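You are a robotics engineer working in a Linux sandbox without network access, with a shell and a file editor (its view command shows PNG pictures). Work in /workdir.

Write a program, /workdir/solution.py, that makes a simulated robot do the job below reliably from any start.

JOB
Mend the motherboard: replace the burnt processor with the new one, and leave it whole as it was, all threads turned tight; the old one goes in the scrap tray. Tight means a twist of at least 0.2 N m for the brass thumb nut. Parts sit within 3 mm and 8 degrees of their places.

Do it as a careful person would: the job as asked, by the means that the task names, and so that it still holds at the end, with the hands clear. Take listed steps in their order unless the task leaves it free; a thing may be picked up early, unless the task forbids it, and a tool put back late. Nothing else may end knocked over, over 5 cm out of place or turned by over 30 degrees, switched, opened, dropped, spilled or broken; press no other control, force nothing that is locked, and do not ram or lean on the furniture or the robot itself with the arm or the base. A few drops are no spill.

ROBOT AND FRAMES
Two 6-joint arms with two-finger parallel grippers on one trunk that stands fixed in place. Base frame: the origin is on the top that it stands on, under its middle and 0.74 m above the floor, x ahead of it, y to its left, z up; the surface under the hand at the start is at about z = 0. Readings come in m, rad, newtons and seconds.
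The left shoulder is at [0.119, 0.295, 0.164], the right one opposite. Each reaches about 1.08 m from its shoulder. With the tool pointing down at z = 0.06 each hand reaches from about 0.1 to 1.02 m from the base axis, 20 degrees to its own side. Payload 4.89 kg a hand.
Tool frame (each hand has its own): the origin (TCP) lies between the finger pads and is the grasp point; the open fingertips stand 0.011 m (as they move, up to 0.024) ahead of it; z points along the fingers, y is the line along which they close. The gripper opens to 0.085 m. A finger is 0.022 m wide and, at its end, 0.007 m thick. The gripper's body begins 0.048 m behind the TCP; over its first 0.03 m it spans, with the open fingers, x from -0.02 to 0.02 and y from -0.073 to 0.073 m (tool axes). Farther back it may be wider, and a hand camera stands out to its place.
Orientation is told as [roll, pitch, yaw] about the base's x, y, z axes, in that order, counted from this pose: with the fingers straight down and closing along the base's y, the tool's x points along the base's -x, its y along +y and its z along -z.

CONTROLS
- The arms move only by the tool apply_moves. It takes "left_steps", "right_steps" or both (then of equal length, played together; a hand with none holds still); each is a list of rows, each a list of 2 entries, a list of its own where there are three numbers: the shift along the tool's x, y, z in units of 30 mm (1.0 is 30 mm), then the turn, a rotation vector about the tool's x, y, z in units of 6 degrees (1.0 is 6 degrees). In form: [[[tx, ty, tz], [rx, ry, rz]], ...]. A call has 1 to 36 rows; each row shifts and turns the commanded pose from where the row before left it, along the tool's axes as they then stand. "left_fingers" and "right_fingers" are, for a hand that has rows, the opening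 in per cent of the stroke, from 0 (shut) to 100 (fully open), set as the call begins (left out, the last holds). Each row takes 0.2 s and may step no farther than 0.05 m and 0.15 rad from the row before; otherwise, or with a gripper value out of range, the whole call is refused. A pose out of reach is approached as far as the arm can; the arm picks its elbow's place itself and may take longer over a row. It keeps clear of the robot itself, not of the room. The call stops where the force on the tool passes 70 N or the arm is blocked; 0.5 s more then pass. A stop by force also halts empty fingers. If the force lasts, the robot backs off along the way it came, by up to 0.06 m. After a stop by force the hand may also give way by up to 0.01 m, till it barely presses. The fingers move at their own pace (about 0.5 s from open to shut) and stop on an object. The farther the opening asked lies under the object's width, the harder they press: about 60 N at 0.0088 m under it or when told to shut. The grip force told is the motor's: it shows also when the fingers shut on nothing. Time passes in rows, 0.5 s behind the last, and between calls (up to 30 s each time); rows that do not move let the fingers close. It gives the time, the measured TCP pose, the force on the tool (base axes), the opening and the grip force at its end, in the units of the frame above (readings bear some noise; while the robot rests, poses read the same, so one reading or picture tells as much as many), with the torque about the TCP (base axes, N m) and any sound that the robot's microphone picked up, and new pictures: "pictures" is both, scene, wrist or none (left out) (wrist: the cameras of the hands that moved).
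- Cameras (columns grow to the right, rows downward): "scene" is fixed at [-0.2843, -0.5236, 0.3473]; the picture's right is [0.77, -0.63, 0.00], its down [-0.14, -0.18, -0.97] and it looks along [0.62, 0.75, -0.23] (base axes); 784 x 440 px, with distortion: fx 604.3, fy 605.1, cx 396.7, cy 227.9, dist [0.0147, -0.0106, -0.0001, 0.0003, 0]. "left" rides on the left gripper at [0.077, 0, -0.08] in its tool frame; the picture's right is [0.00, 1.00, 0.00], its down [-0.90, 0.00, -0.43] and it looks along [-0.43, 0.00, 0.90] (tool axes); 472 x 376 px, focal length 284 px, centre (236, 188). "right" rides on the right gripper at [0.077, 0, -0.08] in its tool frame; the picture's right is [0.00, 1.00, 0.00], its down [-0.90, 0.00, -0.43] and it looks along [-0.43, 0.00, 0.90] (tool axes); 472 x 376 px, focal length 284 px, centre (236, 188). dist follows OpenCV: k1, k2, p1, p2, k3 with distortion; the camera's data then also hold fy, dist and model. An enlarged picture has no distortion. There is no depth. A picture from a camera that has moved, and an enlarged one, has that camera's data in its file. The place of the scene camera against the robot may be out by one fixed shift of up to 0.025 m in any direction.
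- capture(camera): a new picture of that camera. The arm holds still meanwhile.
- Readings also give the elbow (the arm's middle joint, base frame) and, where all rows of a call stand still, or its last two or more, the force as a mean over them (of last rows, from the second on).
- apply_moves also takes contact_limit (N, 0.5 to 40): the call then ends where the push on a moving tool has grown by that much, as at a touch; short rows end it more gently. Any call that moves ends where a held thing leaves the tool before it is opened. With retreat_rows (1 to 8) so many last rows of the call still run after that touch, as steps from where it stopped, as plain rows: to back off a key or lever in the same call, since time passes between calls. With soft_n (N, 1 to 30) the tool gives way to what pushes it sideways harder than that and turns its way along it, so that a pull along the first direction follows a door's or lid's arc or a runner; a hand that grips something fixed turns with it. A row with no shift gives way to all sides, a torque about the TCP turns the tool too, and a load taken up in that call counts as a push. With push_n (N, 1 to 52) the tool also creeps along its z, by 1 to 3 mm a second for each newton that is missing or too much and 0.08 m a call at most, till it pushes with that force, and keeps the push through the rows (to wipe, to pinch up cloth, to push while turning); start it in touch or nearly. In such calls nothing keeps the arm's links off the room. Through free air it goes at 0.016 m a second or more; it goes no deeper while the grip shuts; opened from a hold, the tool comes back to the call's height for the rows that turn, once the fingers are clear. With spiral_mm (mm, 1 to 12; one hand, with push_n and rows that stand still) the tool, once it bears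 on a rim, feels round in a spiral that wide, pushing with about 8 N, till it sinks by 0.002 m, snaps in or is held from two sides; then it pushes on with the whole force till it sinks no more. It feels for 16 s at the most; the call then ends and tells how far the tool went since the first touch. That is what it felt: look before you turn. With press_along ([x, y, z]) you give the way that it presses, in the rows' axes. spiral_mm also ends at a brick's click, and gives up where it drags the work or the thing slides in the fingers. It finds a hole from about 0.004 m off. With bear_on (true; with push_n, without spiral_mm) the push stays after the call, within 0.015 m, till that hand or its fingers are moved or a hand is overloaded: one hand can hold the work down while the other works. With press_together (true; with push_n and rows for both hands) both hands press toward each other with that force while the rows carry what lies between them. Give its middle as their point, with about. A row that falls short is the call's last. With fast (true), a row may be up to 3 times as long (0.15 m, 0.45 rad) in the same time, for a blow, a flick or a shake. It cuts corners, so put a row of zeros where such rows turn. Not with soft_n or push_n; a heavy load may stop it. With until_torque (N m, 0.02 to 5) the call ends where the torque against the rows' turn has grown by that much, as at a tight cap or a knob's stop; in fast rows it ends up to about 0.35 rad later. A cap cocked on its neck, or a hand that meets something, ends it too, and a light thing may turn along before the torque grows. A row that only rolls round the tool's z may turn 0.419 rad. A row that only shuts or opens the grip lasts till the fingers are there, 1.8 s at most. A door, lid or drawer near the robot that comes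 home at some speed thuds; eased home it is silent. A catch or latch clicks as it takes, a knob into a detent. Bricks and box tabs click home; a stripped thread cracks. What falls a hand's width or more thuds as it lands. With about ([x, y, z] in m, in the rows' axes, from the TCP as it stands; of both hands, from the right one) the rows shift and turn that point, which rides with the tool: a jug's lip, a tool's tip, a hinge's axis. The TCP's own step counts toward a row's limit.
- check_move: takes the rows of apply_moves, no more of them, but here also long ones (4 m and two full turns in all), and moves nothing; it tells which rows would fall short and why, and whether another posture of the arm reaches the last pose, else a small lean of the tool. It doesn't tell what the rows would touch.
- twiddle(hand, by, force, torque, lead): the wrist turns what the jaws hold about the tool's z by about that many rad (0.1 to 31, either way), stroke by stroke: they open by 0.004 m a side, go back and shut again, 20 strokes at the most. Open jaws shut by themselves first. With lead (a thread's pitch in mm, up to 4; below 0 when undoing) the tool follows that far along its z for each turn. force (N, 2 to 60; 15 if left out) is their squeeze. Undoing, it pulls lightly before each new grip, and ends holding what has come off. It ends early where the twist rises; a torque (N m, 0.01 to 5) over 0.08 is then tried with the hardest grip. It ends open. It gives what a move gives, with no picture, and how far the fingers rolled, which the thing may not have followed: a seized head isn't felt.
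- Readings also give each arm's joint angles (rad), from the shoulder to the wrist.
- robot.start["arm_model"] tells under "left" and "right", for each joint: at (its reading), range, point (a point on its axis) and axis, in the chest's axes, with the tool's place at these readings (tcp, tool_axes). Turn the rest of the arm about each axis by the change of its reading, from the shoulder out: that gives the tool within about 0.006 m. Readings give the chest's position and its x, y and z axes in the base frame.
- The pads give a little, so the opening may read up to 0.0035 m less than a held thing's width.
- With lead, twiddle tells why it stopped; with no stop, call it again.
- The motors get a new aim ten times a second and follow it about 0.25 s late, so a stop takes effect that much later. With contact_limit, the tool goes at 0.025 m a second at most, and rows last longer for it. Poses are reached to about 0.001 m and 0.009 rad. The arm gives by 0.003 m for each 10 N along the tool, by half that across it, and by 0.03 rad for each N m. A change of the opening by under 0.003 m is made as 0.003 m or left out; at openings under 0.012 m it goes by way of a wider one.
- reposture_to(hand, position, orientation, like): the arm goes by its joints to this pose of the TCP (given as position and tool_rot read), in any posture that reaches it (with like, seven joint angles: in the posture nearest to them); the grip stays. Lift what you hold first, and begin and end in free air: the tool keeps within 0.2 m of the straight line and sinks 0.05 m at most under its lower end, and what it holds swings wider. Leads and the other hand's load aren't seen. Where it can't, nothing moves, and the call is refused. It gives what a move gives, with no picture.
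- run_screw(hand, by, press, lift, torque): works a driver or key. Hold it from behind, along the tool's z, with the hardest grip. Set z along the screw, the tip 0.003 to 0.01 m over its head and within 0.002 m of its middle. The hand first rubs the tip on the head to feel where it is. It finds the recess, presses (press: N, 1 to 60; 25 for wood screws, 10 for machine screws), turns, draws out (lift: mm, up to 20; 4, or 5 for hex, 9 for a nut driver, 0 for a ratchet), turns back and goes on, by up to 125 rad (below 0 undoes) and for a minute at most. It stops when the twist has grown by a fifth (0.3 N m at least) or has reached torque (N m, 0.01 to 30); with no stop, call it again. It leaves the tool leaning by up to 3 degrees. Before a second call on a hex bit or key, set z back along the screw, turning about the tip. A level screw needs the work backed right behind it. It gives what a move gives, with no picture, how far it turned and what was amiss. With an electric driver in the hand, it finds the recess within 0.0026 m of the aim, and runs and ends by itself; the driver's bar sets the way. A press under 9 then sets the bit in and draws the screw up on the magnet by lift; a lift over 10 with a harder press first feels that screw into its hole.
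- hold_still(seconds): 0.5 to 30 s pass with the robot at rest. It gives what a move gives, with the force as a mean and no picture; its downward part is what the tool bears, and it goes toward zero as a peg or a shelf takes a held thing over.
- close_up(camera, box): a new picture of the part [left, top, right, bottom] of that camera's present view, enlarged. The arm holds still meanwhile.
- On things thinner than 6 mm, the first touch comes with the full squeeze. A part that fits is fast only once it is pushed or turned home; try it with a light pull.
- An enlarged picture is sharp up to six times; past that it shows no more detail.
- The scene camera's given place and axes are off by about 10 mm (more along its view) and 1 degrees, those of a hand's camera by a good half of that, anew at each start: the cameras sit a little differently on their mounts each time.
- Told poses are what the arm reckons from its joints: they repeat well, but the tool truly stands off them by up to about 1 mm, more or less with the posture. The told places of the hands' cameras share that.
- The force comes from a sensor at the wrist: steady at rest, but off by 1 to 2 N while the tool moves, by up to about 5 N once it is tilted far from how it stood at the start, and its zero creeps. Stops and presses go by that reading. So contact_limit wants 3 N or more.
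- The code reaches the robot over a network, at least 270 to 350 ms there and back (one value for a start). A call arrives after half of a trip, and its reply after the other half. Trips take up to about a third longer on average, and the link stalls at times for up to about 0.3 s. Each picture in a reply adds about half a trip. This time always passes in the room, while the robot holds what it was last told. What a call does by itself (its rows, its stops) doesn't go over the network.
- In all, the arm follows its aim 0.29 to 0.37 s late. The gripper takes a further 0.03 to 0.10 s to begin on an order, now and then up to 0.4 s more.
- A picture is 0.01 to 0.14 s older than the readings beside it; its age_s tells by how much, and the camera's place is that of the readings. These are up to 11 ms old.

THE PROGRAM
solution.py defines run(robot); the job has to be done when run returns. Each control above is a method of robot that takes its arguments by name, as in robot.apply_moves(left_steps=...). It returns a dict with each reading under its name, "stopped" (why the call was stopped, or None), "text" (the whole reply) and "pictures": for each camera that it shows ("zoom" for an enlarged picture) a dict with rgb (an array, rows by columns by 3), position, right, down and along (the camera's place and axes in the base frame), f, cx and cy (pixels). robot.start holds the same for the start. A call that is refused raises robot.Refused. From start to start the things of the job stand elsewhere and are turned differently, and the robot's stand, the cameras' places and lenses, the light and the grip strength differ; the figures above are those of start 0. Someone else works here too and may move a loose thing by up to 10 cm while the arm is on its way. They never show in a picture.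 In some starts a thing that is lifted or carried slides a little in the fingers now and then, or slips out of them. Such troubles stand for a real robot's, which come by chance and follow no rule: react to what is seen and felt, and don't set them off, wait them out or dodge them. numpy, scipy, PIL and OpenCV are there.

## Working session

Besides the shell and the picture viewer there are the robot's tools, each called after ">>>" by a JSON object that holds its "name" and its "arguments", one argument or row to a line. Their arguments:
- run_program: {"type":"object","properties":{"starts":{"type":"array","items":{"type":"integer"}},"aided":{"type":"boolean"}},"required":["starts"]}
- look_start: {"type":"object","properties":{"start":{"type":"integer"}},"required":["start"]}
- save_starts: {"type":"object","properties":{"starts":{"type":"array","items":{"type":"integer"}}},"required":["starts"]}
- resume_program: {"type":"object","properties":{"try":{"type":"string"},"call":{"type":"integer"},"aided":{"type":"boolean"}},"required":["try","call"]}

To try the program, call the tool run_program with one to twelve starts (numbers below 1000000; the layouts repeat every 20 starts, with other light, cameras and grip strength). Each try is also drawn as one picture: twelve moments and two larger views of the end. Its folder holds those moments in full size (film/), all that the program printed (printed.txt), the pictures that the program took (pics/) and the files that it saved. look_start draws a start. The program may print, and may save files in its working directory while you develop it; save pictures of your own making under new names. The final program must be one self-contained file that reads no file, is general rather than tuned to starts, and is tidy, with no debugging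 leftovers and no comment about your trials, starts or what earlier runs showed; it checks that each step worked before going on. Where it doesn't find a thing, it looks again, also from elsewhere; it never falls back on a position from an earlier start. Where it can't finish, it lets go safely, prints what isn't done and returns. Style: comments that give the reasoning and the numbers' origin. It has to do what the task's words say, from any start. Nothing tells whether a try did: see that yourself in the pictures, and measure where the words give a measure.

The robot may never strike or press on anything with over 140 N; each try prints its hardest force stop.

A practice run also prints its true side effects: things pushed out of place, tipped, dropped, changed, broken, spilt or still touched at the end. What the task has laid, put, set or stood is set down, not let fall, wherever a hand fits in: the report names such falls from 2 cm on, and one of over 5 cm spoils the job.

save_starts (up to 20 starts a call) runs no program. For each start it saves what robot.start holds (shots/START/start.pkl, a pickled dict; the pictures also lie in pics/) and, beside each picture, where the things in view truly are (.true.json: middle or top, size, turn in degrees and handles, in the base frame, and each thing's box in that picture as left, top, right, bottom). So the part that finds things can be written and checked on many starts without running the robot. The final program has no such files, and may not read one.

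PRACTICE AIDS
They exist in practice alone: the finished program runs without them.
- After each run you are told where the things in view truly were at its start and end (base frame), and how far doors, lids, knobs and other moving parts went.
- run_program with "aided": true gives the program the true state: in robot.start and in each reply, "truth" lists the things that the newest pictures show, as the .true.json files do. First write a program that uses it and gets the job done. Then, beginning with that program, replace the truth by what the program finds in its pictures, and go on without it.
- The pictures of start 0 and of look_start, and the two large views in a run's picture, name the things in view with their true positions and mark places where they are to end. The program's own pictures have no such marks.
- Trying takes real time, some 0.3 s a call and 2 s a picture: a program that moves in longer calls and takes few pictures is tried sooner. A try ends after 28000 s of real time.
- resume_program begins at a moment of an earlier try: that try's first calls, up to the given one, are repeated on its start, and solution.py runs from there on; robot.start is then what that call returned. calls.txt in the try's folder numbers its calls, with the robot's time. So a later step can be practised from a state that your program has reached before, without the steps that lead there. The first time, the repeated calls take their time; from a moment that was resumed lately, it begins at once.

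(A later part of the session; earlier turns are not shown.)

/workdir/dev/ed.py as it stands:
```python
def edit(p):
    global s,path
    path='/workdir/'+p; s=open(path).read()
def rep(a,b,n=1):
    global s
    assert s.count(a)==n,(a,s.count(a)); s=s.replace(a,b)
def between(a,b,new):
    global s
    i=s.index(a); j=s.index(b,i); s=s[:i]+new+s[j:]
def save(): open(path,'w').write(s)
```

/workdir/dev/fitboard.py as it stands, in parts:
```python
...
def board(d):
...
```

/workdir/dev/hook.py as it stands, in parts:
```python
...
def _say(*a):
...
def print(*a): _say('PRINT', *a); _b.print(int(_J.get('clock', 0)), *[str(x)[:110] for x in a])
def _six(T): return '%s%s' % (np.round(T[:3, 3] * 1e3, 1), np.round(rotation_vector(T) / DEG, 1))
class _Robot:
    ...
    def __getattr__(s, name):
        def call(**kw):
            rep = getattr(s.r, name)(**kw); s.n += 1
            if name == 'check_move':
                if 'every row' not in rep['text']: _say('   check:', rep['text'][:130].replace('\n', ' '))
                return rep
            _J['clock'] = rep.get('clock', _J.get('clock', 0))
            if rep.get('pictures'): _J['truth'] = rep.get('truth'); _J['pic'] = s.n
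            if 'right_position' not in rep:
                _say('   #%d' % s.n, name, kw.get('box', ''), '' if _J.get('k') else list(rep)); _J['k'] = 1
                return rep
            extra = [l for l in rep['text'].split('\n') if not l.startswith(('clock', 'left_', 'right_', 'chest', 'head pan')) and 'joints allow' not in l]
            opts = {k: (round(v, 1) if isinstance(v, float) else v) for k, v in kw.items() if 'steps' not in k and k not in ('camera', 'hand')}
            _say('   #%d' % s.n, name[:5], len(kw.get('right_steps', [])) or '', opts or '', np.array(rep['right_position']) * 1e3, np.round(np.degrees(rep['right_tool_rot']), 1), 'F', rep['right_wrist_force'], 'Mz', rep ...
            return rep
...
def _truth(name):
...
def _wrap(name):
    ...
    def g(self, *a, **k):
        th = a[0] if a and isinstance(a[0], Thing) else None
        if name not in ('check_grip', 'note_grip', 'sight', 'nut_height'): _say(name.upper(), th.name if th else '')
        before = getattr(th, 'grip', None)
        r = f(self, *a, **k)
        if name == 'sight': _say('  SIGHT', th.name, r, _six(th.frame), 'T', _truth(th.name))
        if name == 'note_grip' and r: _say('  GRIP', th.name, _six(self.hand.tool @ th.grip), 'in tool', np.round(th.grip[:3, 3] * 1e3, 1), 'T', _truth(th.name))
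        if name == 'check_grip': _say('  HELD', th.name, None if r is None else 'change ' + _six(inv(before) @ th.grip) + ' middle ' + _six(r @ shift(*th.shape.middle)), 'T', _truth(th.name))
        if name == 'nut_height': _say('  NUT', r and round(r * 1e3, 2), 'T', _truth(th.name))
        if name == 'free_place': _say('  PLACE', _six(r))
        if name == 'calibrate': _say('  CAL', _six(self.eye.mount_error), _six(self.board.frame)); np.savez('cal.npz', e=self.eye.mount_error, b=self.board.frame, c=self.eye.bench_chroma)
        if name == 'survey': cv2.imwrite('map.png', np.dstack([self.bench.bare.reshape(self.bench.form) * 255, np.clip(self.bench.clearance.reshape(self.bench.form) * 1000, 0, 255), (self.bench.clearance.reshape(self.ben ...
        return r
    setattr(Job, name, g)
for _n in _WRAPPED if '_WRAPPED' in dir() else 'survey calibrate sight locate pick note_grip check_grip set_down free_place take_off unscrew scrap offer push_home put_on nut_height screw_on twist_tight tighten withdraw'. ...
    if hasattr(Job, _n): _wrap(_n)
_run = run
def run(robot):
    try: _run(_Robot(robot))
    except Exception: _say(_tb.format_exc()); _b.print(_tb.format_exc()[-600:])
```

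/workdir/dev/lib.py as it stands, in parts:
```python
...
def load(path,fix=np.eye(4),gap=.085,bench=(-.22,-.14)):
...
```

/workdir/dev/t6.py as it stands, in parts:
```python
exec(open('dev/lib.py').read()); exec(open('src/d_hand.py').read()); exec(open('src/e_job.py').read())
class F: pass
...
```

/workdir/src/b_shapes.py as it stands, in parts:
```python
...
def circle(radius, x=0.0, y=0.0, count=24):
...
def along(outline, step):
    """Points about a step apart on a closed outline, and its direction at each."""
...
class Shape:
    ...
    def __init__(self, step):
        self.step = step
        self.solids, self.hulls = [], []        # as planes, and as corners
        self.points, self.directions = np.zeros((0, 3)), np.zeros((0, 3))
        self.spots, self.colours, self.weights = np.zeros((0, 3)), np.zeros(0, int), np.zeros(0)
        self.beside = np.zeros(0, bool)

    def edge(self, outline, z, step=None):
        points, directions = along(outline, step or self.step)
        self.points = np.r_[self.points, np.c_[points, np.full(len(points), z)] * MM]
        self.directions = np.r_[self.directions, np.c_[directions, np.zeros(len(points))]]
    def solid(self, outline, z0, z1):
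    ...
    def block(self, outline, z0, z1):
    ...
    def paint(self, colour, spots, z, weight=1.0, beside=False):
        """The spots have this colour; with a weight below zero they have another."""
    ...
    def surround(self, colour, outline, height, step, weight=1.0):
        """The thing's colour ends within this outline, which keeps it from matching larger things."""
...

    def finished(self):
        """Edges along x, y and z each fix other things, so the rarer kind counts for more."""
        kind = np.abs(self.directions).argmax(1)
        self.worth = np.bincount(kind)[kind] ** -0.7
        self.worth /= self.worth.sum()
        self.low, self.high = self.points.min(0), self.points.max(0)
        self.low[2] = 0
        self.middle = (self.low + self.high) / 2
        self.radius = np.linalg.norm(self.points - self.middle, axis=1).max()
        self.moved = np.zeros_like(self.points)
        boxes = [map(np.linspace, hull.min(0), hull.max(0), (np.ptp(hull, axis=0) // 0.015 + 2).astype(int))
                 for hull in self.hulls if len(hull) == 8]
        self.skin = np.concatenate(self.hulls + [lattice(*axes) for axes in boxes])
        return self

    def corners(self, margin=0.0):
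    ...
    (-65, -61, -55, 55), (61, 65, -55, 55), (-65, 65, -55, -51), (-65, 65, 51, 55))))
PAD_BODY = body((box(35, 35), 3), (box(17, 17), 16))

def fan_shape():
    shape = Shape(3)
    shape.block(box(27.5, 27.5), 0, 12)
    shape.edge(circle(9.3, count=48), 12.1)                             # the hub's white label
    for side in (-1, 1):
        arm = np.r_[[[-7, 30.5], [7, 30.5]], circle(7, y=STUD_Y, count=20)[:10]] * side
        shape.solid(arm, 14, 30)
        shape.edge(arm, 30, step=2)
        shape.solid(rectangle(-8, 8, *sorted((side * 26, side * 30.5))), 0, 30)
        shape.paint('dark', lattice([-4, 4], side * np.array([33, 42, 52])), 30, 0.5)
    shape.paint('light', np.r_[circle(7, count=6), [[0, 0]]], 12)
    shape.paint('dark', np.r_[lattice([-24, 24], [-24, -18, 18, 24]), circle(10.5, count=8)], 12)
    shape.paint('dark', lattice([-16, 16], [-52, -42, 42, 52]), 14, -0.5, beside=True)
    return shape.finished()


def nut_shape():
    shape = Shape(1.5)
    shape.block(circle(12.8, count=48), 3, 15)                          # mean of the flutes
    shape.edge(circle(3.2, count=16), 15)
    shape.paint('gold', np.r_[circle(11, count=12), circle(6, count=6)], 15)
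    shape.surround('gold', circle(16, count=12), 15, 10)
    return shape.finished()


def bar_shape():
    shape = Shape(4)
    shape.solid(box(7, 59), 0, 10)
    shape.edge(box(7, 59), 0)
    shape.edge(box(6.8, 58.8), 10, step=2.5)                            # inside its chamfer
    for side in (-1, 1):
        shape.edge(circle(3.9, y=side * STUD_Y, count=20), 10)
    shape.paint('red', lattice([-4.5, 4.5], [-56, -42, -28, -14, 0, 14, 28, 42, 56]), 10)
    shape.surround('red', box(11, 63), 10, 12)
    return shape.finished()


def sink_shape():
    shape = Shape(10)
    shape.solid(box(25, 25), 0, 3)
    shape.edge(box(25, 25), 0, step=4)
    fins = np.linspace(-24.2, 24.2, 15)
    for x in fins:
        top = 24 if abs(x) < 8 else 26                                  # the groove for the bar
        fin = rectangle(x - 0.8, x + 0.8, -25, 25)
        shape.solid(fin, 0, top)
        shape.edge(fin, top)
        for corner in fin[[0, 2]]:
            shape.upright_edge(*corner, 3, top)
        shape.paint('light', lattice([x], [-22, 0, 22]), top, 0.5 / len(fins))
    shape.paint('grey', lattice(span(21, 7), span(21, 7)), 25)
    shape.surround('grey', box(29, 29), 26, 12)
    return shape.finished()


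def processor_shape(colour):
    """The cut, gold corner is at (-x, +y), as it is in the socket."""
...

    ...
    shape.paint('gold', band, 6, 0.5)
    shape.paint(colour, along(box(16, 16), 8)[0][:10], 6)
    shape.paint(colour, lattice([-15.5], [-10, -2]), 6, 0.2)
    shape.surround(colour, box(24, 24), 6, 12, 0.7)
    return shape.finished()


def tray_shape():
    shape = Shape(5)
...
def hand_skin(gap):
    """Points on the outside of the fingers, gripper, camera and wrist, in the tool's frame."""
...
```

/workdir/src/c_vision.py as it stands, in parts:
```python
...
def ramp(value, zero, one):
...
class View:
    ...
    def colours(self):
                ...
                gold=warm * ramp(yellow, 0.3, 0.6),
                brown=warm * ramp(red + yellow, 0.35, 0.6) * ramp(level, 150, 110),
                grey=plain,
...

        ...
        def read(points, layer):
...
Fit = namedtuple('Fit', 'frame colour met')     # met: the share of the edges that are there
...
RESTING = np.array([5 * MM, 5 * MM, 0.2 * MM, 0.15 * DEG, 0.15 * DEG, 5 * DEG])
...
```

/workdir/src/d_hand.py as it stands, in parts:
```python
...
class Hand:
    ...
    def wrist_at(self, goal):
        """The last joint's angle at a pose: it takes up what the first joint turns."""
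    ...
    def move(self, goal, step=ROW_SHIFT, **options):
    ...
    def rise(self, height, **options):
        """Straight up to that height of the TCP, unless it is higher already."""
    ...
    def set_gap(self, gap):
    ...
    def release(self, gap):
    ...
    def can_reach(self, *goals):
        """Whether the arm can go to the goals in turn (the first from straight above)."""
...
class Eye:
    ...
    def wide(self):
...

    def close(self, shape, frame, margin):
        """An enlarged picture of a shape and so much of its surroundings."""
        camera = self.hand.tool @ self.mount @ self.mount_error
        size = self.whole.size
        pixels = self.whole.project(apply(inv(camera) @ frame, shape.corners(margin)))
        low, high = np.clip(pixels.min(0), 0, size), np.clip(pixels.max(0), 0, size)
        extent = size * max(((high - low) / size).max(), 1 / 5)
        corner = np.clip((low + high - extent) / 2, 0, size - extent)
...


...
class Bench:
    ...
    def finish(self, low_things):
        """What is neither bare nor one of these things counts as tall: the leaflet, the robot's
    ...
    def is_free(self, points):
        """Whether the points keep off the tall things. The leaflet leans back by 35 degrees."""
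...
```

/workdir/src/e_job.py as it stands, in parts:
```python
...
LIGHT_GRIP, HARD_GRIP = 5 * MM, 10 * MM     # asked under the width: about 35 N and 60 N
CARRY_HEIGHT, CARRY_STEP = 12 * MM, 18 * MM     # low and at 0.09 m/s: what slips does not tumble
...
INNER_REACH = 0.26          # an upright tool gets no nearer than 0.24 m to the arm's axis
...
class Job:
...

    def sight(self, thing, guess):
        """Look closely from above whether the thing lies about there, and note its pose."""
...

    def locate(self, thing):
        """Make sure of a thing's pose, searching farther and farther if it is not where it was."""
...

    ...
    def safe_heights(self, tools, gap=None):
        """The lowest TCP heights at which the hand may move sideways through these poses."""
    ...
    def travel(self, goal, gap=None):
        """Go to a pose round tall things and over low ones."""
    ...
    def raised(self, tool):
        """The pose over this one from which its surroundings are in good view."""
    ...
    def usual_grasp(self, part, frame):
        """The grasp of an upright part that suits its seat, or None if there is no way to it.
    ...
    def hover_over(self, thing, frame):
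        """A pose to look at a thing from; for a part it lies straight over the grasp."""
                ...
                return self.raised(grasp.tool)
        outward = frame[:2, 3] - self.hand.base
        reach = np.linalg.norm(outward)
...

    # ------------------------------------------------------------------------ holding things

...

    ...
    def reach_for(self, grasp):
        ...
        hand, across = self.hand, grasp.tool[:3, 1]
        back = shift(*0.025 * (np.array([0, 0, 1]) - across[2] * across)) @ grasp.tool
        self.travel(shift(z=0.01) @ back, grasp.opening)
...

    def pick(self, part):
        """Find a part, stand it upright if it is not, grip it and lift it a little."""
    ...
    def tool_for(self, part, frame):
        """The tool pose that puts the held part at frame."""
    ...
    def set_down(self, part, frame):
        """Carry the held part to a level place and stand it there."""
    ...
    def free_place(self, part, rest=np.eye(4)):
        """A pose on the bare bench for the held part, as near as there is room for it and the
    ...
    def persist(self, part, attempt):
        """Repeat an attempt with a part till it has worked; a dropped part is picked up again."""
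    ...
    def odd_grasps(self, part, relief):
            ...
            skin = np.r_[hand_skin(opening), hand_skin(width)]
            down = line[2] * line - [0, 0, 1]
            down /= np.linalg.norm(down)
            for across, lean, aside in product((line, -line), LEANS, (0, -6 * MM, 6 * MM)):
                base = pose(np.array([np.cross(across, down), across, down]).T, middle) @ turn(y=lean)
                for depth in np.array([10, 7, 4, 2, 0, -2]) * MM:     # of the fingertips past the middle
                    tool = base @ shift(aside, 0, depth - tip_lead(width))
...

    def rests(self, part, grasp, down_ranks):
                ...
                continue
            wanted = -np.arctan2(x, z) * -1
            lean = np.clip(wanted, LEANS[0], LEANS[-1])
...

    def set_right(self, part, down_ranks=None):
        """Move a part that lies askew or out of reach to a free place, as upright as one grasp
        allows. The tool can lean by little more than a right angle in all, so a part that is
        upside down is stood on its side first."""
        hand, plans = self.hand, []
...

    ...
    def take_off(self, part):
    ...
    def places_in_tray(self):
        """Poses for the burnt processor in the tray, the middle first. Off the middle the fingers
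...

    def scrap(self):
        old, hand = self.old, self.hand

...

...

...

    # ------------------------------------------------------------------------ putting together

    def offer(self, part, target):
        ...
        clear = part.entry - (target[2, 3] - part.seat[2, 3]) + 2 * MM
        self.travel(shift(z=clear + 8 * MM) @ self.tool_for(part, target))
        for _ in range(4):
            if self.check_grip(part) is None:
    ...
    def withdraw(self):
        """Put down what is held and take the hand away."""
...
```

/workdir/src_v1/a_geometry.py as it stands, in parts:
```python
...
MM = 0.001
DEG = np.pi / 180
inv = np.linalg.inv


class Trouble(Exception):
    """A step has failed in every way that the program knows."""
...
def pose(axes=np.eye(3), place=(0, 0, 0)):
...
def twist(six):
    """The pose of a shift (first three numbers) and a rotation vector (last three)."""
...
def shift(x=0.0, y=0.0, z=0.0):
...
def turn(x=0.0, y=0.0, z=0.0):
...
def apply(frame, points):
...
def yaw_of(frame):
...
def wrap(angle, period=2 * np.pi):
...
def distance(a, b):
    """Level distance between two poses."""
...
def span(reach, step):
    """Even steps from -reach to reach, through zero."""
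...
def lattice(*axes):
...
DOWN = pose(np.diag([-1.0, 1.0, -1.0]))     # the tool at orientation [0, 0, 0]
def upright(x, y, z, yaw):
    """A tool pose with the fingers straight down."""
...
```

```bash
cd /workdir && python3 - <<'E'
exec(open('/workdir/dev/ed.py').read())
edit('src/b_shapes.py')
rep("""        self.beside = np.zeros(0, bool)
""","""        self.beside = np.zeros(0, bool)
        self.pinches = []       # where it can be gripped: (middle, closing line, width)
        self.downs = []         # what it can stand on: (direction, grasps that it takes to right it)
        self.tipping = 0        # let go at up to this tilt, it falls upright
""")
rep("""    def finished(self):""","""    def pinch(self, middles, line, width):
        self.pinches += [(np.array(middle) * MM, np.array(line, float), width * MM) for middle in middles]

    def stands(self, sides, tipping, other_sides=()):
        self.downs = ([(-Z, 0), (Z, 2)] + [(sign * side, 1) for side in sides for sign in (-1, 1)]
                      + [(sign * side, 2) for side in other_sides for sign in (-1, 1)])
        self.tipping = tipping * DEG

    def finished(self):""")
rep("""    shape.paint('dark', lattice([-16, 16], [-52, -42, 42, 52]), 14, -0.5, beside=True)
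""","""    shape.paint('dark', lattice([-16, 16], [-52, -42, 42, 52]), 14, -0.5, beside=True)
    shape.pinch([(0, 0, 6)], X, 55)
    shape.pinch([(-21, 0, 6), (21, 0, 6)], Y, 55)                       # beside the arms
    shape.stands([X], 55)
""")
rep("""    shape.surround('gold', circle(16, count=12), 15, 10)
""","""    shape.surround('gold', circle(16, count=12), 15, 10)
    across = [turn(z=angle)[:3, 0] for angle in np.arange(8) * np.pi / 8]
    for line in across:
        shape.pinch([(0, 0, 10.5)], line, 25.6)
    shape.pinch([(0, 0, 7.5)], Z, 15)
    shape.stands(across, 0)
""")
rep("""    shape.block(circle(12.8, count=48), 3, 15)                          # mean of the flutes
""","""    shape.block(circle(12.8, count=48), 3, 15)                          # mean of the flutes
    shape.solid(circle(6.2), 0, 3)
""")
rep("""    shape.surround('red', box(11, 63), 10, 12)
""","""    shape.surround('red', box(11, 63), 10, 12)
    for line, width in ((X, 14), (Z, 10)):
        shape.pinch(lattice([0], [0, -40, 40], [5]), line, width)
    shape.stands([Y], 40, other_sides=[X])      # it is too long to be turned about its length
""")
rep("""    shape.surround('grey', box(29, 29), 26, 12)
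""","""    shape.surround('grey', box(29, 29), 26, 12)
    for line in (X, Y):
        shape.pinch([(0, 0, 13)], line, 50)
    shape.stands([X, Y], 40)
""")
rep("""    shape.surround(colour, box(24, 24), 6, 12, 0.7)
""","""    shape.surround(colour, box(24, 24), 6, 12, 0.7)
    for line in (X, Y):
        shape.pinch([(0, 0, 2)], line, 40)
    shape.stands([], 80)
""")
save()
edit('src/a_geometry.py')
rep("inv = np.linalg.inv\n","X, Y, Z = np.eye(3)\ninv = np.linalg.inv\n")
save()
edit('src/d_hand.py')
between("    def close(","        size = self.whole.size",'''    def close(self, shape, frame, margin):
        """An enlarged picture of a shape and so much of its surroundings."""
        return self.enlarged(apply(frame, shape.corners(margin)))

    def enlarged(self, points):
        camera = self.hand.tool @ self.mount @ self.mount_error
''')
rep("apply(inv(camera) @ frame, shape.corners(margin))","apply(inv(camera), points)")
save()
edit('src/e_job.py')
rep("wanted = -np.arctan2(x, z) * -1","wanted = np.arctan2(-x, z)")
rep("np.array([0, 0, 1]) - across[2] * across","Z - across[2] * across")
rep("line[2] * line - [0, 0, 1]","line[2] * line - Z")
between("    def sight(","    def locate(",'''    def see(self, thing, guess):
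        """Whether an upright thing lies about there, seen from where the hand is. Notes its pose."""
        view = self.eye.close(thing.shape, guess, 15 * MM)
        fit = find([view], thing.shape, guess, (0.02, 0.02, 0), (0, 0, thing.period / 2),
                   thing.shape.radius / 16 + 0.5 * MM, RESTING)
        if fit.met < 0.55 or fit.colour < 0.3:
            return False
        thing.frame = fit.frame
        return True

    def sight(self, thing, guess):
        """The same from close above it."""
        hover = self.hover_over(thing, guess)
        return (hover is not None and self.travel(hover, None if self.hand.load else 0.085)
                and self.see(thing, guess))

    def views_round(self, place, radius):
        """Close views of a place from up to three sides."""
        views, box = [], place + lattice(*[[-radius, radius]] * 3)
        for hover in self.hovers(place, place[2] + 0.11):
            if self.travel(hover, 0.085):
                views.append(self.eye.enlarged(box))
            if len(views) == 3:
                break
        return views

''')
between("        outward = frame[:2, 3] - self.hand.base","    # ------------------------------------------------------------------------ holding things",'''        return next(self.hovers(frame[:3, 3], 0.15), None)

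    def hovers(self, place, height):
        """Poses with the camera on different sides of a place."""
        outward = place[:2] - self.hand.base
        over = self.hand.base + outward * max(1, (INNER_REACH + 0.01) / np.linalg.norm(outward))
        for yaw in (90, -30, 180, -90, 30, 135):
            hover = upright(*over, height, yaw * DEG)
            hover[2, 3] = max(height, self.safe_heights([hover], 0.085)[0])
            while not self.bench.is_free(apply(hover, hand_skin(0.085))):
                hover[2, 3] += 0.03
            if self.hand.can_reach(hover):
                yield hover

''')
between("    def scrap(","    # ------------------------------------------------------------------------ putting together",'''    def over_tray(self):
        """Carry the burnt processor over the tray, which may be moved meanwhile. Gives its place."""
        hand, tray = self.hand, self.tray
        for _ in range(4):
            for frame in self.places_in_tray():
                tool = self.tool_for(self.old, frame)
                if abs(hand.wrist_at(tool) - hand.wrist) < 2.4 and hand.can_reach(self.raised(tool), tool):
                    break
            else:
                raise Trouble('cannot reach the scrap tray')
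            self.travel(shift(z=22 * MM + CARRY_HEIGHT) @ tool)         # over the rim
            before = tray.frame
            if not self.see(tray, before):
                self.locate(tray)
            elif distance(before, tray.frame) < 4 * MM:
                return frame
        raise Trouble('the scrap tray does not stay put')

    def scrap(self):
        old, tray = self.old, self.tray

        def attempt():
            self.locate(tray)
            self.pick(old)
            self.set_down(old, self.over_tray())
            self.locate(tray)
            lying = shift(*old.frame[:2, 3], 4 * MM) @ turn(z=yaw_of(old.frame))     # on its floor
            if not self.sight(old, lying):
                return False
            x, y, _ = apply(inv(tray.frame), old.frame[:3, 3])
            return abs(x) < 45 * MM and abs(y) < 35 * MM

        self.persist(old, attempt)

''')
rep("""        self.travel(shift(z=clear + 8 * MM) @ self.tool_for(part, target))
""","""        self.travel(shift(z=clear + 6 * MM) @ self.tool_for(part, target))
""")
save()
edit('src/b_shapes.py')
rep("""    shape.paint(colour, along(box(16, 16), 8)[0][:10], 6)
    shape.paint(colour, lattice([-15.5], [-10, -2]), 6, 0.2)
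""","""    shape.paint(colour, along(box(16, 16), 8)[0][:10], 6)
    shape.paint(colour, lattice([-15.5], [-10, -2]), 6, 0.2)
""")
save()
edit('src/c_vision.py')
rep("brown=warm * ramp(red + yellow, 0.35, 0.6) * ramp(level, 150, 110),","brown=warm * ramp(red + yellow, 0.35, 0.6),")
save()

edit('dev/hook.py')
between("_run = run","    except Exception:",'''import pickle as _pk, os as _os
def _start_number(robot):
    for k in range(20):
        if np.allclose(_pk.load(open('/workdir/shots/%d/start.pkl' % k, 'rb'))['right_position'], robot.start['right_position'], atol=1e-3): return k
_run = run
def run(robot):
    try:
        _say(_os.getcwd(), _start_number(robot)); _J['start'] = _start_number(robot)
        (_dev if '_dev' in globals() else _run)(_Robot(robot))
''')
rep("screw_on twist_tight","set_right screw_on twist_tight")
rep("if name == 'sight': _say('  SIGHT'","if name == 'see': _say('  SIGHT'")
rep("'note_grip', 'sight', 'nut_height'","'note_grip', 'see', 'nut_height'")
rep("calibrate sight locate","calibrate see locate")
rep("'' if _J.get('k') else list(rep)); _J['k'] = 1","'')")
save()
E
cat > dev/build.sh <<'E'
#!/bin/bash
# build.sh [final | extra dev file]
cd /workdir; cat src/[a-z]_*.py > solution.py; [ "$1" = final ] || cat dev/hook.py $1 >> solution.py; python3 -c "import ast;ast.parse(open('solution.py').read())" && wc -l solution.py; python3 -m pyflakes solution.py 2>/dev/null | head
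E
cat > dev/flip.py <<'E'
def _photo(job, part, tag):
    c = apply(part.frame, part.shape.middle)
    _say('PHOTO', part.name, tag, _six(part.frame), 'from pic', job.robot.n)
    for hover in job.hovers(c, 0.25): job.travel(hover, 0.085); job.eye.wide(); break
    job.views_round(c, part.shape.radius + 0.015)
    _say('PHOTO END', job.robot.n, 'T', _truth(part.name))
    t = [t for t in _J['truth'] if part.name.split()[-1 if 'proc' not in part.name else 0] in t['name'] and 'centre' in t]
    t = min(t, key=lambda t: np.linalg.norm(np.array(t['centre']) - c))
    return t
def _flip(job, part, downs, tag):
    job.set_right(part, downs); part.lost = False
    return _photo(job, part, tag)
def _dev(robot):
    k = _J['start']
    if k not in (4, 6, 9): return _run(robot)
    job = Job(robot); job.survey(); hand = job.hand
    def attempt(f):
        try: f()
        except (Trouble, Dropped) as e: _say('PRINT dev', repr(e)); hand.load = None; hand.rise(.2)
    if k == 4:
        job.take_off(job.fan)
        attempt(lambda: (_flip(job, job.fan, [(X, 1), (-X, 1)], 'side'), _flip(job, job.fan, [(Z, 1)], 'upside down')))
        job.take_off(job.nuts[0]); n = job.nuts[0]
        attempt(lambda: (_flip(job, n, [(d, r) for d, r in n.shape.downs if r == 1], 'side'), _flip(job, n, [(Z, 1)], 'upside down')))
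    if k == 9:
        job.locate(job.new); job.pick(job.new); job.set_down(job.new, job.free_place(job.new)); job.sight(job.new, job.new.frame)
        g = job.usual_grasp(job.new, job.pad.frame @ shift(z=0.016)).tool
        job.travel(job.raised(g), 0.052); job.eye.close(job.pad.shape, job.pad.frame, 0.005); hand.move(shift(z=-.005) @ g, step=0.01, contact_limit=5); hand.set_gap(0.034); _say('PRINT pedestal', hand.gap, hand.force); hand.release(0.052); hand.rise(.1)
        attempt(lambda: _flip(job, job.new, [(Z, 0)], 'topple'))
        c = apply(job.new.frame, job.new.shape.middle); job.views_round(c * [1, 1, 0], 0.05)
    if k == 6:
        for p in (job.fan, *job.nuts, job.bar, job.sink): job.take_off(p)
        job.pick(job.old); job.set_down(job.old, job.free_place(job.old)); job.sight(job.old, job.old.frame)
        g = job.usual_grasp(job.old, job.old.seat).tool
        job.travel(job.raised(g), 0.052); job.eye.close(job.sink.shape, job.old.seat, 0.01); hand.move(shift(z=.005) @ g); hand.move(shift(z=-.005) @ g, step=0.003, contact_limit=5); hand.set_gap(0.030); _say('PRINT socket', hand.gap, hand.force, hand.tool[:3, 3] - g[:3, 3]); hand.release(0.052); hand.rise(.14)
        attempt(lambda: _flip(job, job.old, [(Z, 0)], 'topple'))
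        attempt(lambda: (_flip(job, job.sink, [(X, 1), (-X, 1)], 'side x'), _flip(job, job.sink, [(Z, 1)], 'upside down'), _flip(job, job.sink, [(Y, 1), (-Y, 1)], 'side y')))
        attempt(lambda: (_photo(job, job.bar, 'upright'), _flip(job, job.bar, [(Y, 1), (-Y, 1)], 'end'), _flip(job, job.bar, [(Z, 1)], 'upside down')))
    job.withdraw()
E
dev/build.sh dev/flip.py; ls shots | head -30 | tr '\n' ' '
cat > dev/mock.py <<'E'
# a dry run against a fake robot, to catch typos: true poses are taken as believed
import sys,pickle,os; os.chdir('/tmp'); src=open('/workdir/solution.py').read(); exec(src)
st=pickle.load(open('/workdir/shots/4/start.pkl','rb'))
class R:
    Refused=KeyError
    def __init__(s):
        s.start=st; s.rep=dict(st); s.T={k:pose(Rotation.from_euler('xyz',st[k+'_tool_rot']).as_matrix(),st[k+'_position'])@DOWN for k in ('left','right')}; s.t=0
    def apply_moves(s,**k):
        for side in ('left','right'):
            rows=k.get(side+'_steps',[]); assert len(rows)<=36
            for a,b in rows:
                a,b=np.array(a)*.03,np.array(b)*6*DEG; assert np.linalg.norm(a)<=.05 and (np.linalg.norm(b)<=.15 or not any(b[:2])),(a,b)
                y0=yaw_of(s.T[side]@DOWN); s.T[side]=s.T[side]@twist(np.r_[a,b]); s.t+=.2
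            s.t+=.9*bool(rows)
            s.rep[side+'_position']=s.T[side][:3,3]; s.rep[side+'_tool_rot']=Rotation.from_matrix((s.T[side]@DOWN)[:3,:3]).as_euler('xyz')
            x,y=apply(s.T[side],[0,0,-.25])[:2]-[.06,-.42]
            if side=='right': s.rep['right_joint angles']=[0]*6+[wrap(np.arctan2(y,x)-.28-yaw_of(s.T[side]@DOWN))]
            if side+'_fingers' in k: s.rep[side+'_finger_gap']=k[side+'_fingers']*.00085+getattr(s,'squeeze',0); s.squeeze=0
        return dict(s.rep,stopped=None,text='',clock=s.t)
    def twiddle(s,**k): return dict(s.rep,stopped=None,text='torque asked for',clock=s.t)
    def check_move(s,**k): return dict(text='every row is in reach')
    def capture(s,**k): return dict(pictures={'right':st['pictures']['right']},text='')
    def close_up(s,**k): return dict(pictures={'zoom':st['pictures']['right']},text='')
r=R()
def find(views,shape,guess,*a,**k): return Fit(guess,1,1)
def refine(views,shape,guess,*a,**k): return Fit(guess,1,1)
def as_seen(v,s,f): return s
def survey(self):
    self.board.frame=shift(.165,.05); self.tray.frame=shift(.25,-.22)@turn(z=np.pi/2); self.pad.frame=shift(.063,-.121)@turn(z=.15); self.eye.bench_chroma=np.zeros(2)
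    c=self.bench.cells; self.bench.bare=(c[:,0]>-.06)&(c[:,0]<.68)&(np.abs(c[:,1]-.05)<.7)&~((c[:,0]>.36)&(np.abs(c[:,1]-.13)<.21))&(np.linalg.norm(c[:,:2]-[.06,-.42],axis=1)>.09)&(np.linalg.norm(c[:,:2],axis=1)>.05)
    self.bench.finish((self.board,self.tray,self.pad))
    for p in self.parts: p.seat=p.frame=self.board.frame@p.in_board
    self.new.frame=self.pad.frame@shift(z=.016)
Job.survey=survey
_c=Job.close_on
def close_on(self,w,sq=HARD_GRIP): r.squeeze=min(sq,w); return _c(self,w,sq)
Job.close_on=close_on
_J['truth']=[dict(name='fan nut bar sink new burnt',centre=[0,0,0],yaw=0)]
class _Robot(_Robot):
    def __getattr__(s,n):
        f=super().__getattr__(n)
        def g(**k):
            t=_J['truth']; x=f(**k); _J['truth']=t; return x
        return g
_start_number=lambda r:int(sys.argv[1])
run(r); print('done',r.t)
E
for k in 0 4 9 6; do python3 dev/mock.py $k 2>&1 | tail -5; grep -i 'PHOTO \|PLACE \[' /tmp/log.txt | grep -v END | cut -c1-110 | sed 's/  */ /g' | head -24; done
```

```text
1829 solution.py
0 1 10 11 12 13 14 15 16 17 18 19 2 3 4 5 6 7 8 9 683 The motherboard is mended.
686 done 686.200000000006
 13.4 PLACE [160. 220. 0.][ 0. 0. 45.]
 109.1 PLACE [ 170. -110. 0.][0. 0. 0.]
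 205.1 PLACE [ 70. 280. 0.][ 0. 0. 45.]
 232.3 PLACE [ 370. -220. 0.][ 0. 0. -0.]
 257.1 PLACE [ 330. -340. 0.][ 0. 0. -0.]
251 done 251.49999999999687
 13.4 PLACE [160. 220. 0.][ 0. 0. 45.]
 35.7 PLACE [190.6 229.4 27.5][-35.2 -84.9 -35.2]
 49.1 PHOTO fan side [190.6 229.4 27.5][-35.2 -84.9 -35.2] from pic 34
 76.9 PLACE [190. 230. 30.][ -68.9 -166.3 -0. ]
 87.0 PHOTO fan upside down [189.9 230. 30. ][ -68.9 -166.3 -0. ] from pic 60
 191.4 PLACE [ 170. -110. 0.][0. 0. 0.]
 215.0 PLACE [ 344.7 -204.7 12.8][63.6 63.6 0. ]
 225.5 PHOTO first thumb nut side [ 344.7 -204.7 12.8][63.6 63.6 0. ] from pic 136
54 done 54.80000000000014
 13.7 PLACE [ 360. -220. 0.][ 0. 0. 53.6]
549 done 549.9999999999907
 13.4 PLACE [160. 220. 0.][ 0. 0. 45.]
 109.1 PLACE [ 170. -110. 0.][0. 0. 0.]
 205.1 PLACE [ 70. 280. 0.][ 0. 0. 45.]
 232.3 PLACE [ 370. -220. 0.][ 0. 0. -0.]
 257.1 PLACE [ 330. -340. 0.][ 0. 0. -0.]
 285.0 PLACE [ 490. -220. 0.][ 0. 0. -0.]
 326.1 PLACE [ 317. -340. 25.][ 0. 90. -0.]
 335.8 PHOTO heat sink side x [ 317. -340. 25.][ 0. 90. -0.] from pic 205
 362.2 PLACE [ 330. -340. 26.][ 68.9 166.3 0. ]
 373.1 PHOTO heat sink upside down [ 330. -340. 26.][ 68.9 166.3 0. ] from pic 231
 402.1 PLACE [ 343. -340. 25.][-69.3 -69.3 69.3]
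 413.0 PHOTO heat sink side y [ 343. -340. 25.][-69.3 -69.3 69.3] from pic 257
 428.9 PHOTO clamp bar upright [ 370. -220. 0.][ 0. 0. -0.] from pic 270
 464.5 PLACE [ 370. -215. 59.][90. -0. -0.]
 474.2 PHOTO clamp bar end [ 370. -215. 59.][90. -0. -0.] from pic 296
 514.8 PLACE [ 370. -220. 10.][127.3 127.3 -0. ]
 526.9 PHOTO clamp bar upside down [ 370. -220. 10.][127.3 127.3 -0. ] from pic 324
```

```bash
cd /workdir && python3 - <<'E'
exec(open('/workdir/dev/ed.py').read())
edit('src/e_job.py')
rep("LEANS, (0, -6 * MM, 6 * MM)):","LEANS, span(9 * MM, 4.5 * MM)):")
rep("np.array([10, 7, 4, 2, 0, -2]) * MM:  ","np.array([10, 7, 4, 2]) * MM:  ")
save()
edit('dev/flip.py')
rep("""_flip(job, n, [(Z, 1)], 'upside down')""","""setattr(n.shape, 'tipping', .5), _flip(job, n, [(Z, 0)], 'upside down')""")
rep("""        job.locate(job.new); job.pick(job.new); job.set_down(job.new, job.free_place(job.new)); job.sight(job.new, job.new.frame)
        g = job.usual_grasp(job.new, job.pad.frame @ shift(z=0.016)).tool
""","""        job.locate(job.new); g = job.usual_grasp(job.new, job.new.frame).tool
        attempt(lambda: _flip(job, job.new, [(Z, 0)], 'topple'))
        c = apply(job.new.frame, job.new.shape.middle); job.views_round(c * [1, 1, 0], 0.05)
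""")
rep("""hand.rise(.1)
        attempt(lambda: _flip(job, job.new, [(Z, 0)], 'topple'))
        c = apply(job.new.frame, job.new.shape.middle); job.views_round(c * [1, 1, 0], 0.05)
""","""hand.rise(.1)
""")
rep("""        attempt(lambda: _flip(job, job.old, [(Z, 0)], 'topple'))
""","")
save()
E
dev/build.sh dev/flip.py; for k in 4 9; do python3 dev/mock.py $k 2>&1 | tail -5; grep -i 'PHOTO \|PRINT' /tmp/log.txt | grep -v END | cut -c1-110 | sed 's/  */ /g' | head -24; done
```

```text
1827 solution.py
292 done 292.49999999999494
 48.9 PHOTO fan side [190.6 229.4 27.5][-35.2 -84.9 -35.2] from pic 34
 86.6 PHOTO fan upside down [190. 230. 30.][ -68.9 -166.3 -0. ] from pic 60
 224.5 PHOTO first thumb nut side [ 343.1 -207.1 12.8][34.4 83.1 0. ] from pic 136
 268.6 PHOTO first thumb nut upside down [ 350. -210. 15.][ 68.9 166.3 0. ] from pic 162
 292.5 PRINT done 292.49999999999494
31 done 31.999999999999936
 4.9 PRINT dev Trouble('cannot reach the new processor')
 26.0 PRINT pedestal 0.033999999999999996 [ 0. -0.1 0.2]
 32.0 PRINT done 31.999999999999936
```

```bash
cd /workdir && sed -i 's/(box(17, 17), 16))/(box(14, 14), 16))/' src/b_shapes.py && dev/build.sh dev/flip.py; for k in 9; do python3 dev/mock.py $k 2>&1 | tail -5; grep -i 'PHOTO \|PRINT' /tmp/log.txt | grep -v END | cut -c1-110 | sed 's/  */ /g' | head -24; done
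```

```text
1827 solution.py
74 done 74.5000000000004
 27.6 PHOTO new processor topple [ 357.2 -220.4 19.6][-88.6 76.2 -53.4] from pic 18
 68.5 PRINT pedestal 0.033999999999999996 [ 0. -0.1 0.2]
 74.5 PRINT done 74.5000000000004
```

>>> {"name": "run_program", "arguments": {
  "starts": [4,6,9,0,2,3,5,10],
  "aided": true
}}

```text
start 4: the program ran to its end; ended at 362 s after 193 calls; force stops 0; side effects: none; picture: runs/016_start4/film.png
truly, at the start (base frame, m): new processor middle [0.063, -0.121, 0.019], turned -81.0 degrees; heat sink middle [0.165, 0.05, 0.044], turned -90.0 degrees; clamp bar middle [0.165, 0.05, 0.06], turned -90.0 degrees; brass thumb nut middle [0.165, 0.1, 0.073], turned -90.0 degrees; brass thumb nut middle [0.165, 0.0, 0.073], turned -90.0 degrees; cooling fan middle [0.165, 0.05, 0.083], turned -90.0 degrees; scrap tray inside top [0.25, -0.22, 0.004], turned -90.0 degrees; cooler leaflet middle [0.454, 0.13, 0.133], turned -86.0 degrees
truly, at the end (base frame, m): new processor middle [0.063, -0.121, 0.019], turned -81.0 degrees; heat sink middle [0.165, 0.05, 0.044], turned -90.0 degrees; clamp bar middle [0.165, 0.05, 0.06], turned -90.0 degrees; brass thumb nut middle [0.165, 0.1, 0.073], turned -90.0 degrees; brass thumb nut middle [0.434, -0.182, 0.008], turned -31.0 degrees; cooling fan middle [0.2, 0.23, 0.015], turned -90.0 degrees; scrap tray inside top [0.25, -0.22, 0.004], turned -90.0 degrees; scrap tray middle [0.25, -0.22, 0.013], turned -90.0 degrees; cooler leaflet middle [0.454, 0.13, 0.133], turned -86.0 degrees; pink pad middle [0.063, -0.121, 0.008], turned -81.0 degrees

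start 6: the program ran to its end; ended at 624 s after 316 calls; force stops 0; side effects: none; picture: runs/016_start6/film.png
truly, at the start (base frame, m): new processor middle [0.045, -0.144, 0.019], turned -64.0 degrees; heat sink middle [0.165, 0.05, 0.044], turned -90.0 degrees; clamp bar middle [0.165, 0.05, 0.06], turned -90.0 degrees; brass thumb nut middle [0.165, 0.1, 0.073], turned -90.0 degrees; brass thumb nut middle [0.165, 0.0, 0.073], turned -90.0 degrees; cooling fan middle [0.165, 0.05, 0.083], turned -90.0 degrees; scrap tray inside top [0.25, -0.22, 0.004], turned -90.0 degrees; cooler leaflet middle [0.423, -0.035, 0.133], turned -90.0 degrees
truly, at the end (base frame, m): 
mpt
    try: f()
         ~^^
  File "solution.py", line 1825, in <lambda>
    attempt(lambda: (_flip(job, job.sink, [(X, 1), (-X, 1)], 'side x'), _flip(job, job.sink, [(Z, 1)], 'upside down'), _flip(job, job.sink, [(Y, 1), (-Y, 1)], 'side y')))
                                                                        ~~~~~^^^^^^^^^^^^^^^^^^^^^^^^^^^^^^^^^^^^^^^^
  File "solution.py", line 1802, in _flip
    return _photo(job, part, tag)
  File "solution.py", line 1798, in _photo
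    t = min(t, key=lambda t: np.linalg.norm(np.array(t['centre']) - c))
ValueError: min() iterable argument is empty

start 9: the program ran to its end; ended at 180 s after 88 calls; force stops 0; side effects: none; picture: runs/016_start9/film.png
truly, at the start (base frame, m): new processor middle [0.12, -0.001, 0.019], turned -72.0 degrees; heat sink middle [0.165, 0.15, 0.044], turned -90.0 degrees; clamp bar middle [0.165, 0.15, 0.06], turned -90.0 degrees; brass thumb nut middle [0.165, 0.2, 0.073], turned -90.0 degrees; brass thumb nut middle [0.165, 0.1, 0.073], turned -90.0 degrees; cooling fan middle [0.165, 0.15, 0.083], turned -90.0 degrees; scrap tray inside top [0.25, -0.12, 0.004], turned -90.0 degrees; cooler leaflet middle [0.486, 0.268, 0.133], turned -99.0 degrees
truly, at the end (base frame, m): new processor middle [0.363, -0.061, 0.003], turned -162.0 degrees; heat sink middle [0.165, 0.15, 0.044], turned -90.0 degrees; clamp bar middle [0.165, 0.15, 0.06], turned -90.0 degrees; brass thumb nut middle [0.165, 0.2, 0.073], turned -90.0 degrees; brass thumb nut middle [0.165, 0.1, 0.073], turned -90.0 degrees; cooling fan middle [0.165, 0.15, 0.083], turned -90.0 degrees; scrap tray inside top [0.25, -0.12, 0.004], turned -90.0 degrees; pink pad middle [0.121, 0.0, 0.008], turned -72.0 degrees; scrap tray middle [0.25, -0.12, 0.013], turned -90.0 degrees; cooler leaflet middle [0.55, 0.236, 0.133], turned -83.0 degrees

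start 0: the program ran to its end; ended at 624 s after 331 calls; force stops 0; side effects: none; picture: runs/016_start0/film.png
truly, at the start (base frame, m): new processor middle [0.105, -0.071, 0.019], turned -55.0 degrees; heat sink middle [0.165, 0.15, 0.044], turned -90.0 degrees; clamp bar middle [0.165, 0.15, 0.06], turned -90.0 degrees; brass thumb nut middle [0.165, 0.2, 0.073], turned -90.0 degrees; brass thumb nut middle [0.165, 0.1, 0.073], turned -90.0 degrees; cooling fan middle [0.165, 0.15, 0.083], turned -90.0 degrees; cooler leaflet middle [0.414, 0.262, 0.133], turned -86.0 degrees
truly, at the end (base frame, m): new processor middle [0.105, -0.071, 0.019], turned -55.0 degrees; heat sink middle [0.49, -0.19, 0.013], turned -90.0 degrees; brass thumb nut middle [0.49, -0.08, 0.008], turned 143.0 degrees; brass thumb nut middle [0.18, -0.011, 0.008], turned 68.0 degrees; cooling fan middle [0.38, -0.09, 0.015], turned -89.0 degrees; burnt processor middle [0.206, 0.093, 0.024], turned 41.0 degrees; cooler leaflet middle [0.414, 0.262, 0.133], turned -86.0 degrees
470 The burnt processor has slipped out of the fingers.
478 The burnt processor is not where it was; looking for it.
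618 Stopped: cannot find the burnt processor. Not done: the burnt processor laid in the scrap tray; the new proces

start 2: the program ran to its end; ended at 627 s after 362 calls; force stops 0; side effects: none; picture: runs/016_start2/film.png
truly, at the start (base frame, m): new processor middle [0.029, -0.203, 0.019], turned -59.0 degrees; heat sink middle [0.165, -0.05, 0.044], turned -90.0 degrees; clamp bar middle [0.165, -0.05, 0.06], turned -90.0 degrees; brass thumb nut middle [0.165, 0.0, 0.073], turned -90.0 degrees; brass thumb nut middle [0.165, -0.1, 0.073], turned -90.0 degrees; cooling fan middle [0.165, -0.05, 0.083], turned -90.0 degrees; burnt processor middle [0.165, -0.05, 0.029], turned -90.0 degrees; scrap tray inside top [0.238, -0.237, 0.004], turned 80.0 degrees; cooler leaflet middle [0.497, -0.058, 0.133], turned -110.0 degrees; scrap tray middle [0.238, -0.237, 0.013], turned 80.0 degrees
truly, at the end (base frame, m): new processor middle [0.222, -0.208, 0.011], turned 30.0 degrees; heat sink middle [0.201, 0.282, 0.019], turned -91.0 degrees; clamp bar middle [0.36, 0.23, 0.005], turned -90.0 degrees; brass thumb nut middle [0.251, 0.19, 0.008], turned 68.0 degrees; brass thumb nut middle [0.27, 0.097, 0.008], turned 45.0 degrees; cooling fan middle [0.139, 0.281, 0.015], turned 45.0 degrees; burnt processor middle [0.239, -0.237, 0.007], turned -10.0 degrees; scrap tray inside top [0.238, -0.235, 0.004], turned 80.0 degrees; scrap tray middle [0.238, -0.235, 0.013], turned 80.0 degrees; pink pad middle [0.029, -0.203, 0.008], turned -59.0 degrees; cooler leaflet middle [0.497, -0.058, 0.133], turned -110.0 degrees
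413 The heat sink has slipped out of the fingers.
417 The heat sink is not where it was; looking for it.
622 Stopped: cannot reach the new processor. Not done: the new processor put on; the heat sink put on; the clamp b

start 3: the program ran to its end; ended at 543 s after 300 calls; force stops 0; side effects: none; picture: runs/016_start3/film.png
truly, at the start (base frame, m): new processor middle [0.068, -0.111, 0.019], turned -93.0 degrees; heat sink middle [0.165, 0.05, 0.044], turned -90.0 degrees; clamp bar middle [0.165, 0.05, 0.06], turned -90.0 degrees; brass thumb nut middle [0.165, 0.1, 0.073], turned -90.0 degrees; brass thumb nut middle [0.165, 0.0, 0.073], turned -90.0 degrees; cooling fan middle [0.165, 0.05, 0.083], turned -90.0 degrees; scrap tray inside top [0.25, -0.22, 0.004], turned -90.0 degrees; cooler leaflet middle [0.506, -0.055, 0.133], turned -100.0 degrees; scrap tray middle [0.25, -0.22, 0.013], turned -90.0 degrees
truly, at the end (base frame, m): new processor middle [0.283, -0.179, 0.007], turned -91.0 degrees; heat sink middle [0.361, 0.259, 0.013], turned -90.0 degrees; clamp bar middle [0.34, -0.37, 0.005], turned -90.0 degrees; brass thumb nut middle [0.271, 0.209, 0.008], turned 70.0 degrees; brass thumb nut middle [0.17, -0.102, 0.008], turned 65.0 degrees; cooling fan middle [0.161, 0.229, 0.015], turned -45.0 degrees; burnt processor middle [0.249, -0.219, 0.007], turned 180.0 degrees; scrap tray inside top [0.251, -0.219, 0.004], turned -90.0 degrees; scrap tray middle [0.251, -0.219, 0.013], turned -90.0 degrees; cooler leaflet middle [0.506, -0.055, 0.133], turned -100.0 degrees; pink pad middle [0.068, -0.111, 0.008], turned -93.0 degrees
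521 The new processor has slipped out of the fingers.
525 The new processor is not where it was; looking for it.
538 Stopped: cannot reach the new processor. Not done: the new processor put on; the heat sink put on; the clamp b

start 5: the program ran to its end; ended at 1167 s after 687 calls; force stops 0; side effects: none; picture: runs/016_start5/film.png
truly, at the start (base frame, m): heat sink middle [0.165, -0.05, 0.044], turned -90.0 degrees; clamp bar middle [0.165, -0.05, 0.06], turned -90.0 degrees; brass thumb nut middle [0.165, 0.0, 0.073], turned -90.0 degrees; brass thumb nut middle [0.165, -0.1, 0.073], turned -90.0 degrees; cooling fan middle [0.165, -0.05, 0.083], turned -90.0 degrees; burnt processor middle [0.165, -0.05, 0.029], turned -90.0 degrees; scrap tray inside top [0.25, -0.32, 0.004], turned -90.0 degrees; cooler leaflet middle [0.468, -0.057, 0.133], turned -96.0 degrees
truly, at the end (base frame, m): new processor middle [0.165, -0.05, 0.029], turned -90.0 degrees; heat sink middle [0.165, -0.05, 0.044], turned -90.0 degrees; clamp bar middle [0.165, -0.05, 0.06], turned -90.0 degrees; brass thumb nut middle [0.165, 0.0, 0.073], turned -56.0 degrees; brass thumb nut middle [0.165, -0.1, 0.073], turned 94.0 degrees; cooling fan middle [0.165, -0.05, 0.083], turned -90.0 degrees; burnt processor middle [0.251, -0.32, 0.007], turned -179.0 degrees; scrap tray inside top [0.25, -0.32, 0.004], turned -90.0 degrees; pink pad middle [0.017, -0.188, 0.008], turned -76.0 degrees; cooler leaflet middle [0.468, -0.057, 0.133], turned -96.0 degrees; scrap tray middle [0.25, -0.32, 0.013], turned -90.0 degrees
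1163 The motherboard is mended.

start 10: the program ran to its end; ended at 1046 s after 577 calls; force stops 0; side effects: none; picture: runs/016_start10/film.png
truly, at the start (base frame, m): new processor middle [0.06, -0.121, 0.019], turned -57.0 degrees; heat sink middle [0.165, 0.05, 0.044], turned -90.0 degrees; clamp bar middle [0.165, 0.05, 0.06], turned -90.0 degrees; brass thumb nut middle [0.165, 0.1, 0.073], turned -90.0 degrees; brass thumb nut middle [0.165, 0.0, 0.073], turned -90.0 degrees; cooling fan middle [0.165, 0.05, 0.083], turned -90.0 degrees; scrap tray inside top [0.25, -0.22, 0.004], turned -90.0 degrees; cooler leaflet middle [0.387, 0.16, 0.133], turned -88.0 degrees
truly, at the end (base frame, m): heat sink middle [0.165, 0.05, 0.044], turned -90.0 degrees; clamp bar middle [0.165, 0.051, 0.06], turned -90.0 degrees; brass thumb nut middle [0.165, 0.1, 0.073], turned 89.0 degrees; brass thumb nut middle [0.165, 0.0, 0.073], turned 77.0 degrees; cooling fan middle [0.165, 0.05, 0.083], turned -90.0 degrees; burnt processor middle [0.251, -0.22, 0.007], turned 0.0 degrees; scrap tray inside top [0.25, -0.22, 0.004], turned -90.0 degrees; cooler leaflet middle [0.387, 0.16, 0.133], turned -88.0 degrees; pink pad middle [0.061, -0.12, 0.008], turned -57.0 degrees; scrap tray middle [0.25, -0.22, 0.013], turned -90.0 degrees
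1042 The motherboard is mended.
```

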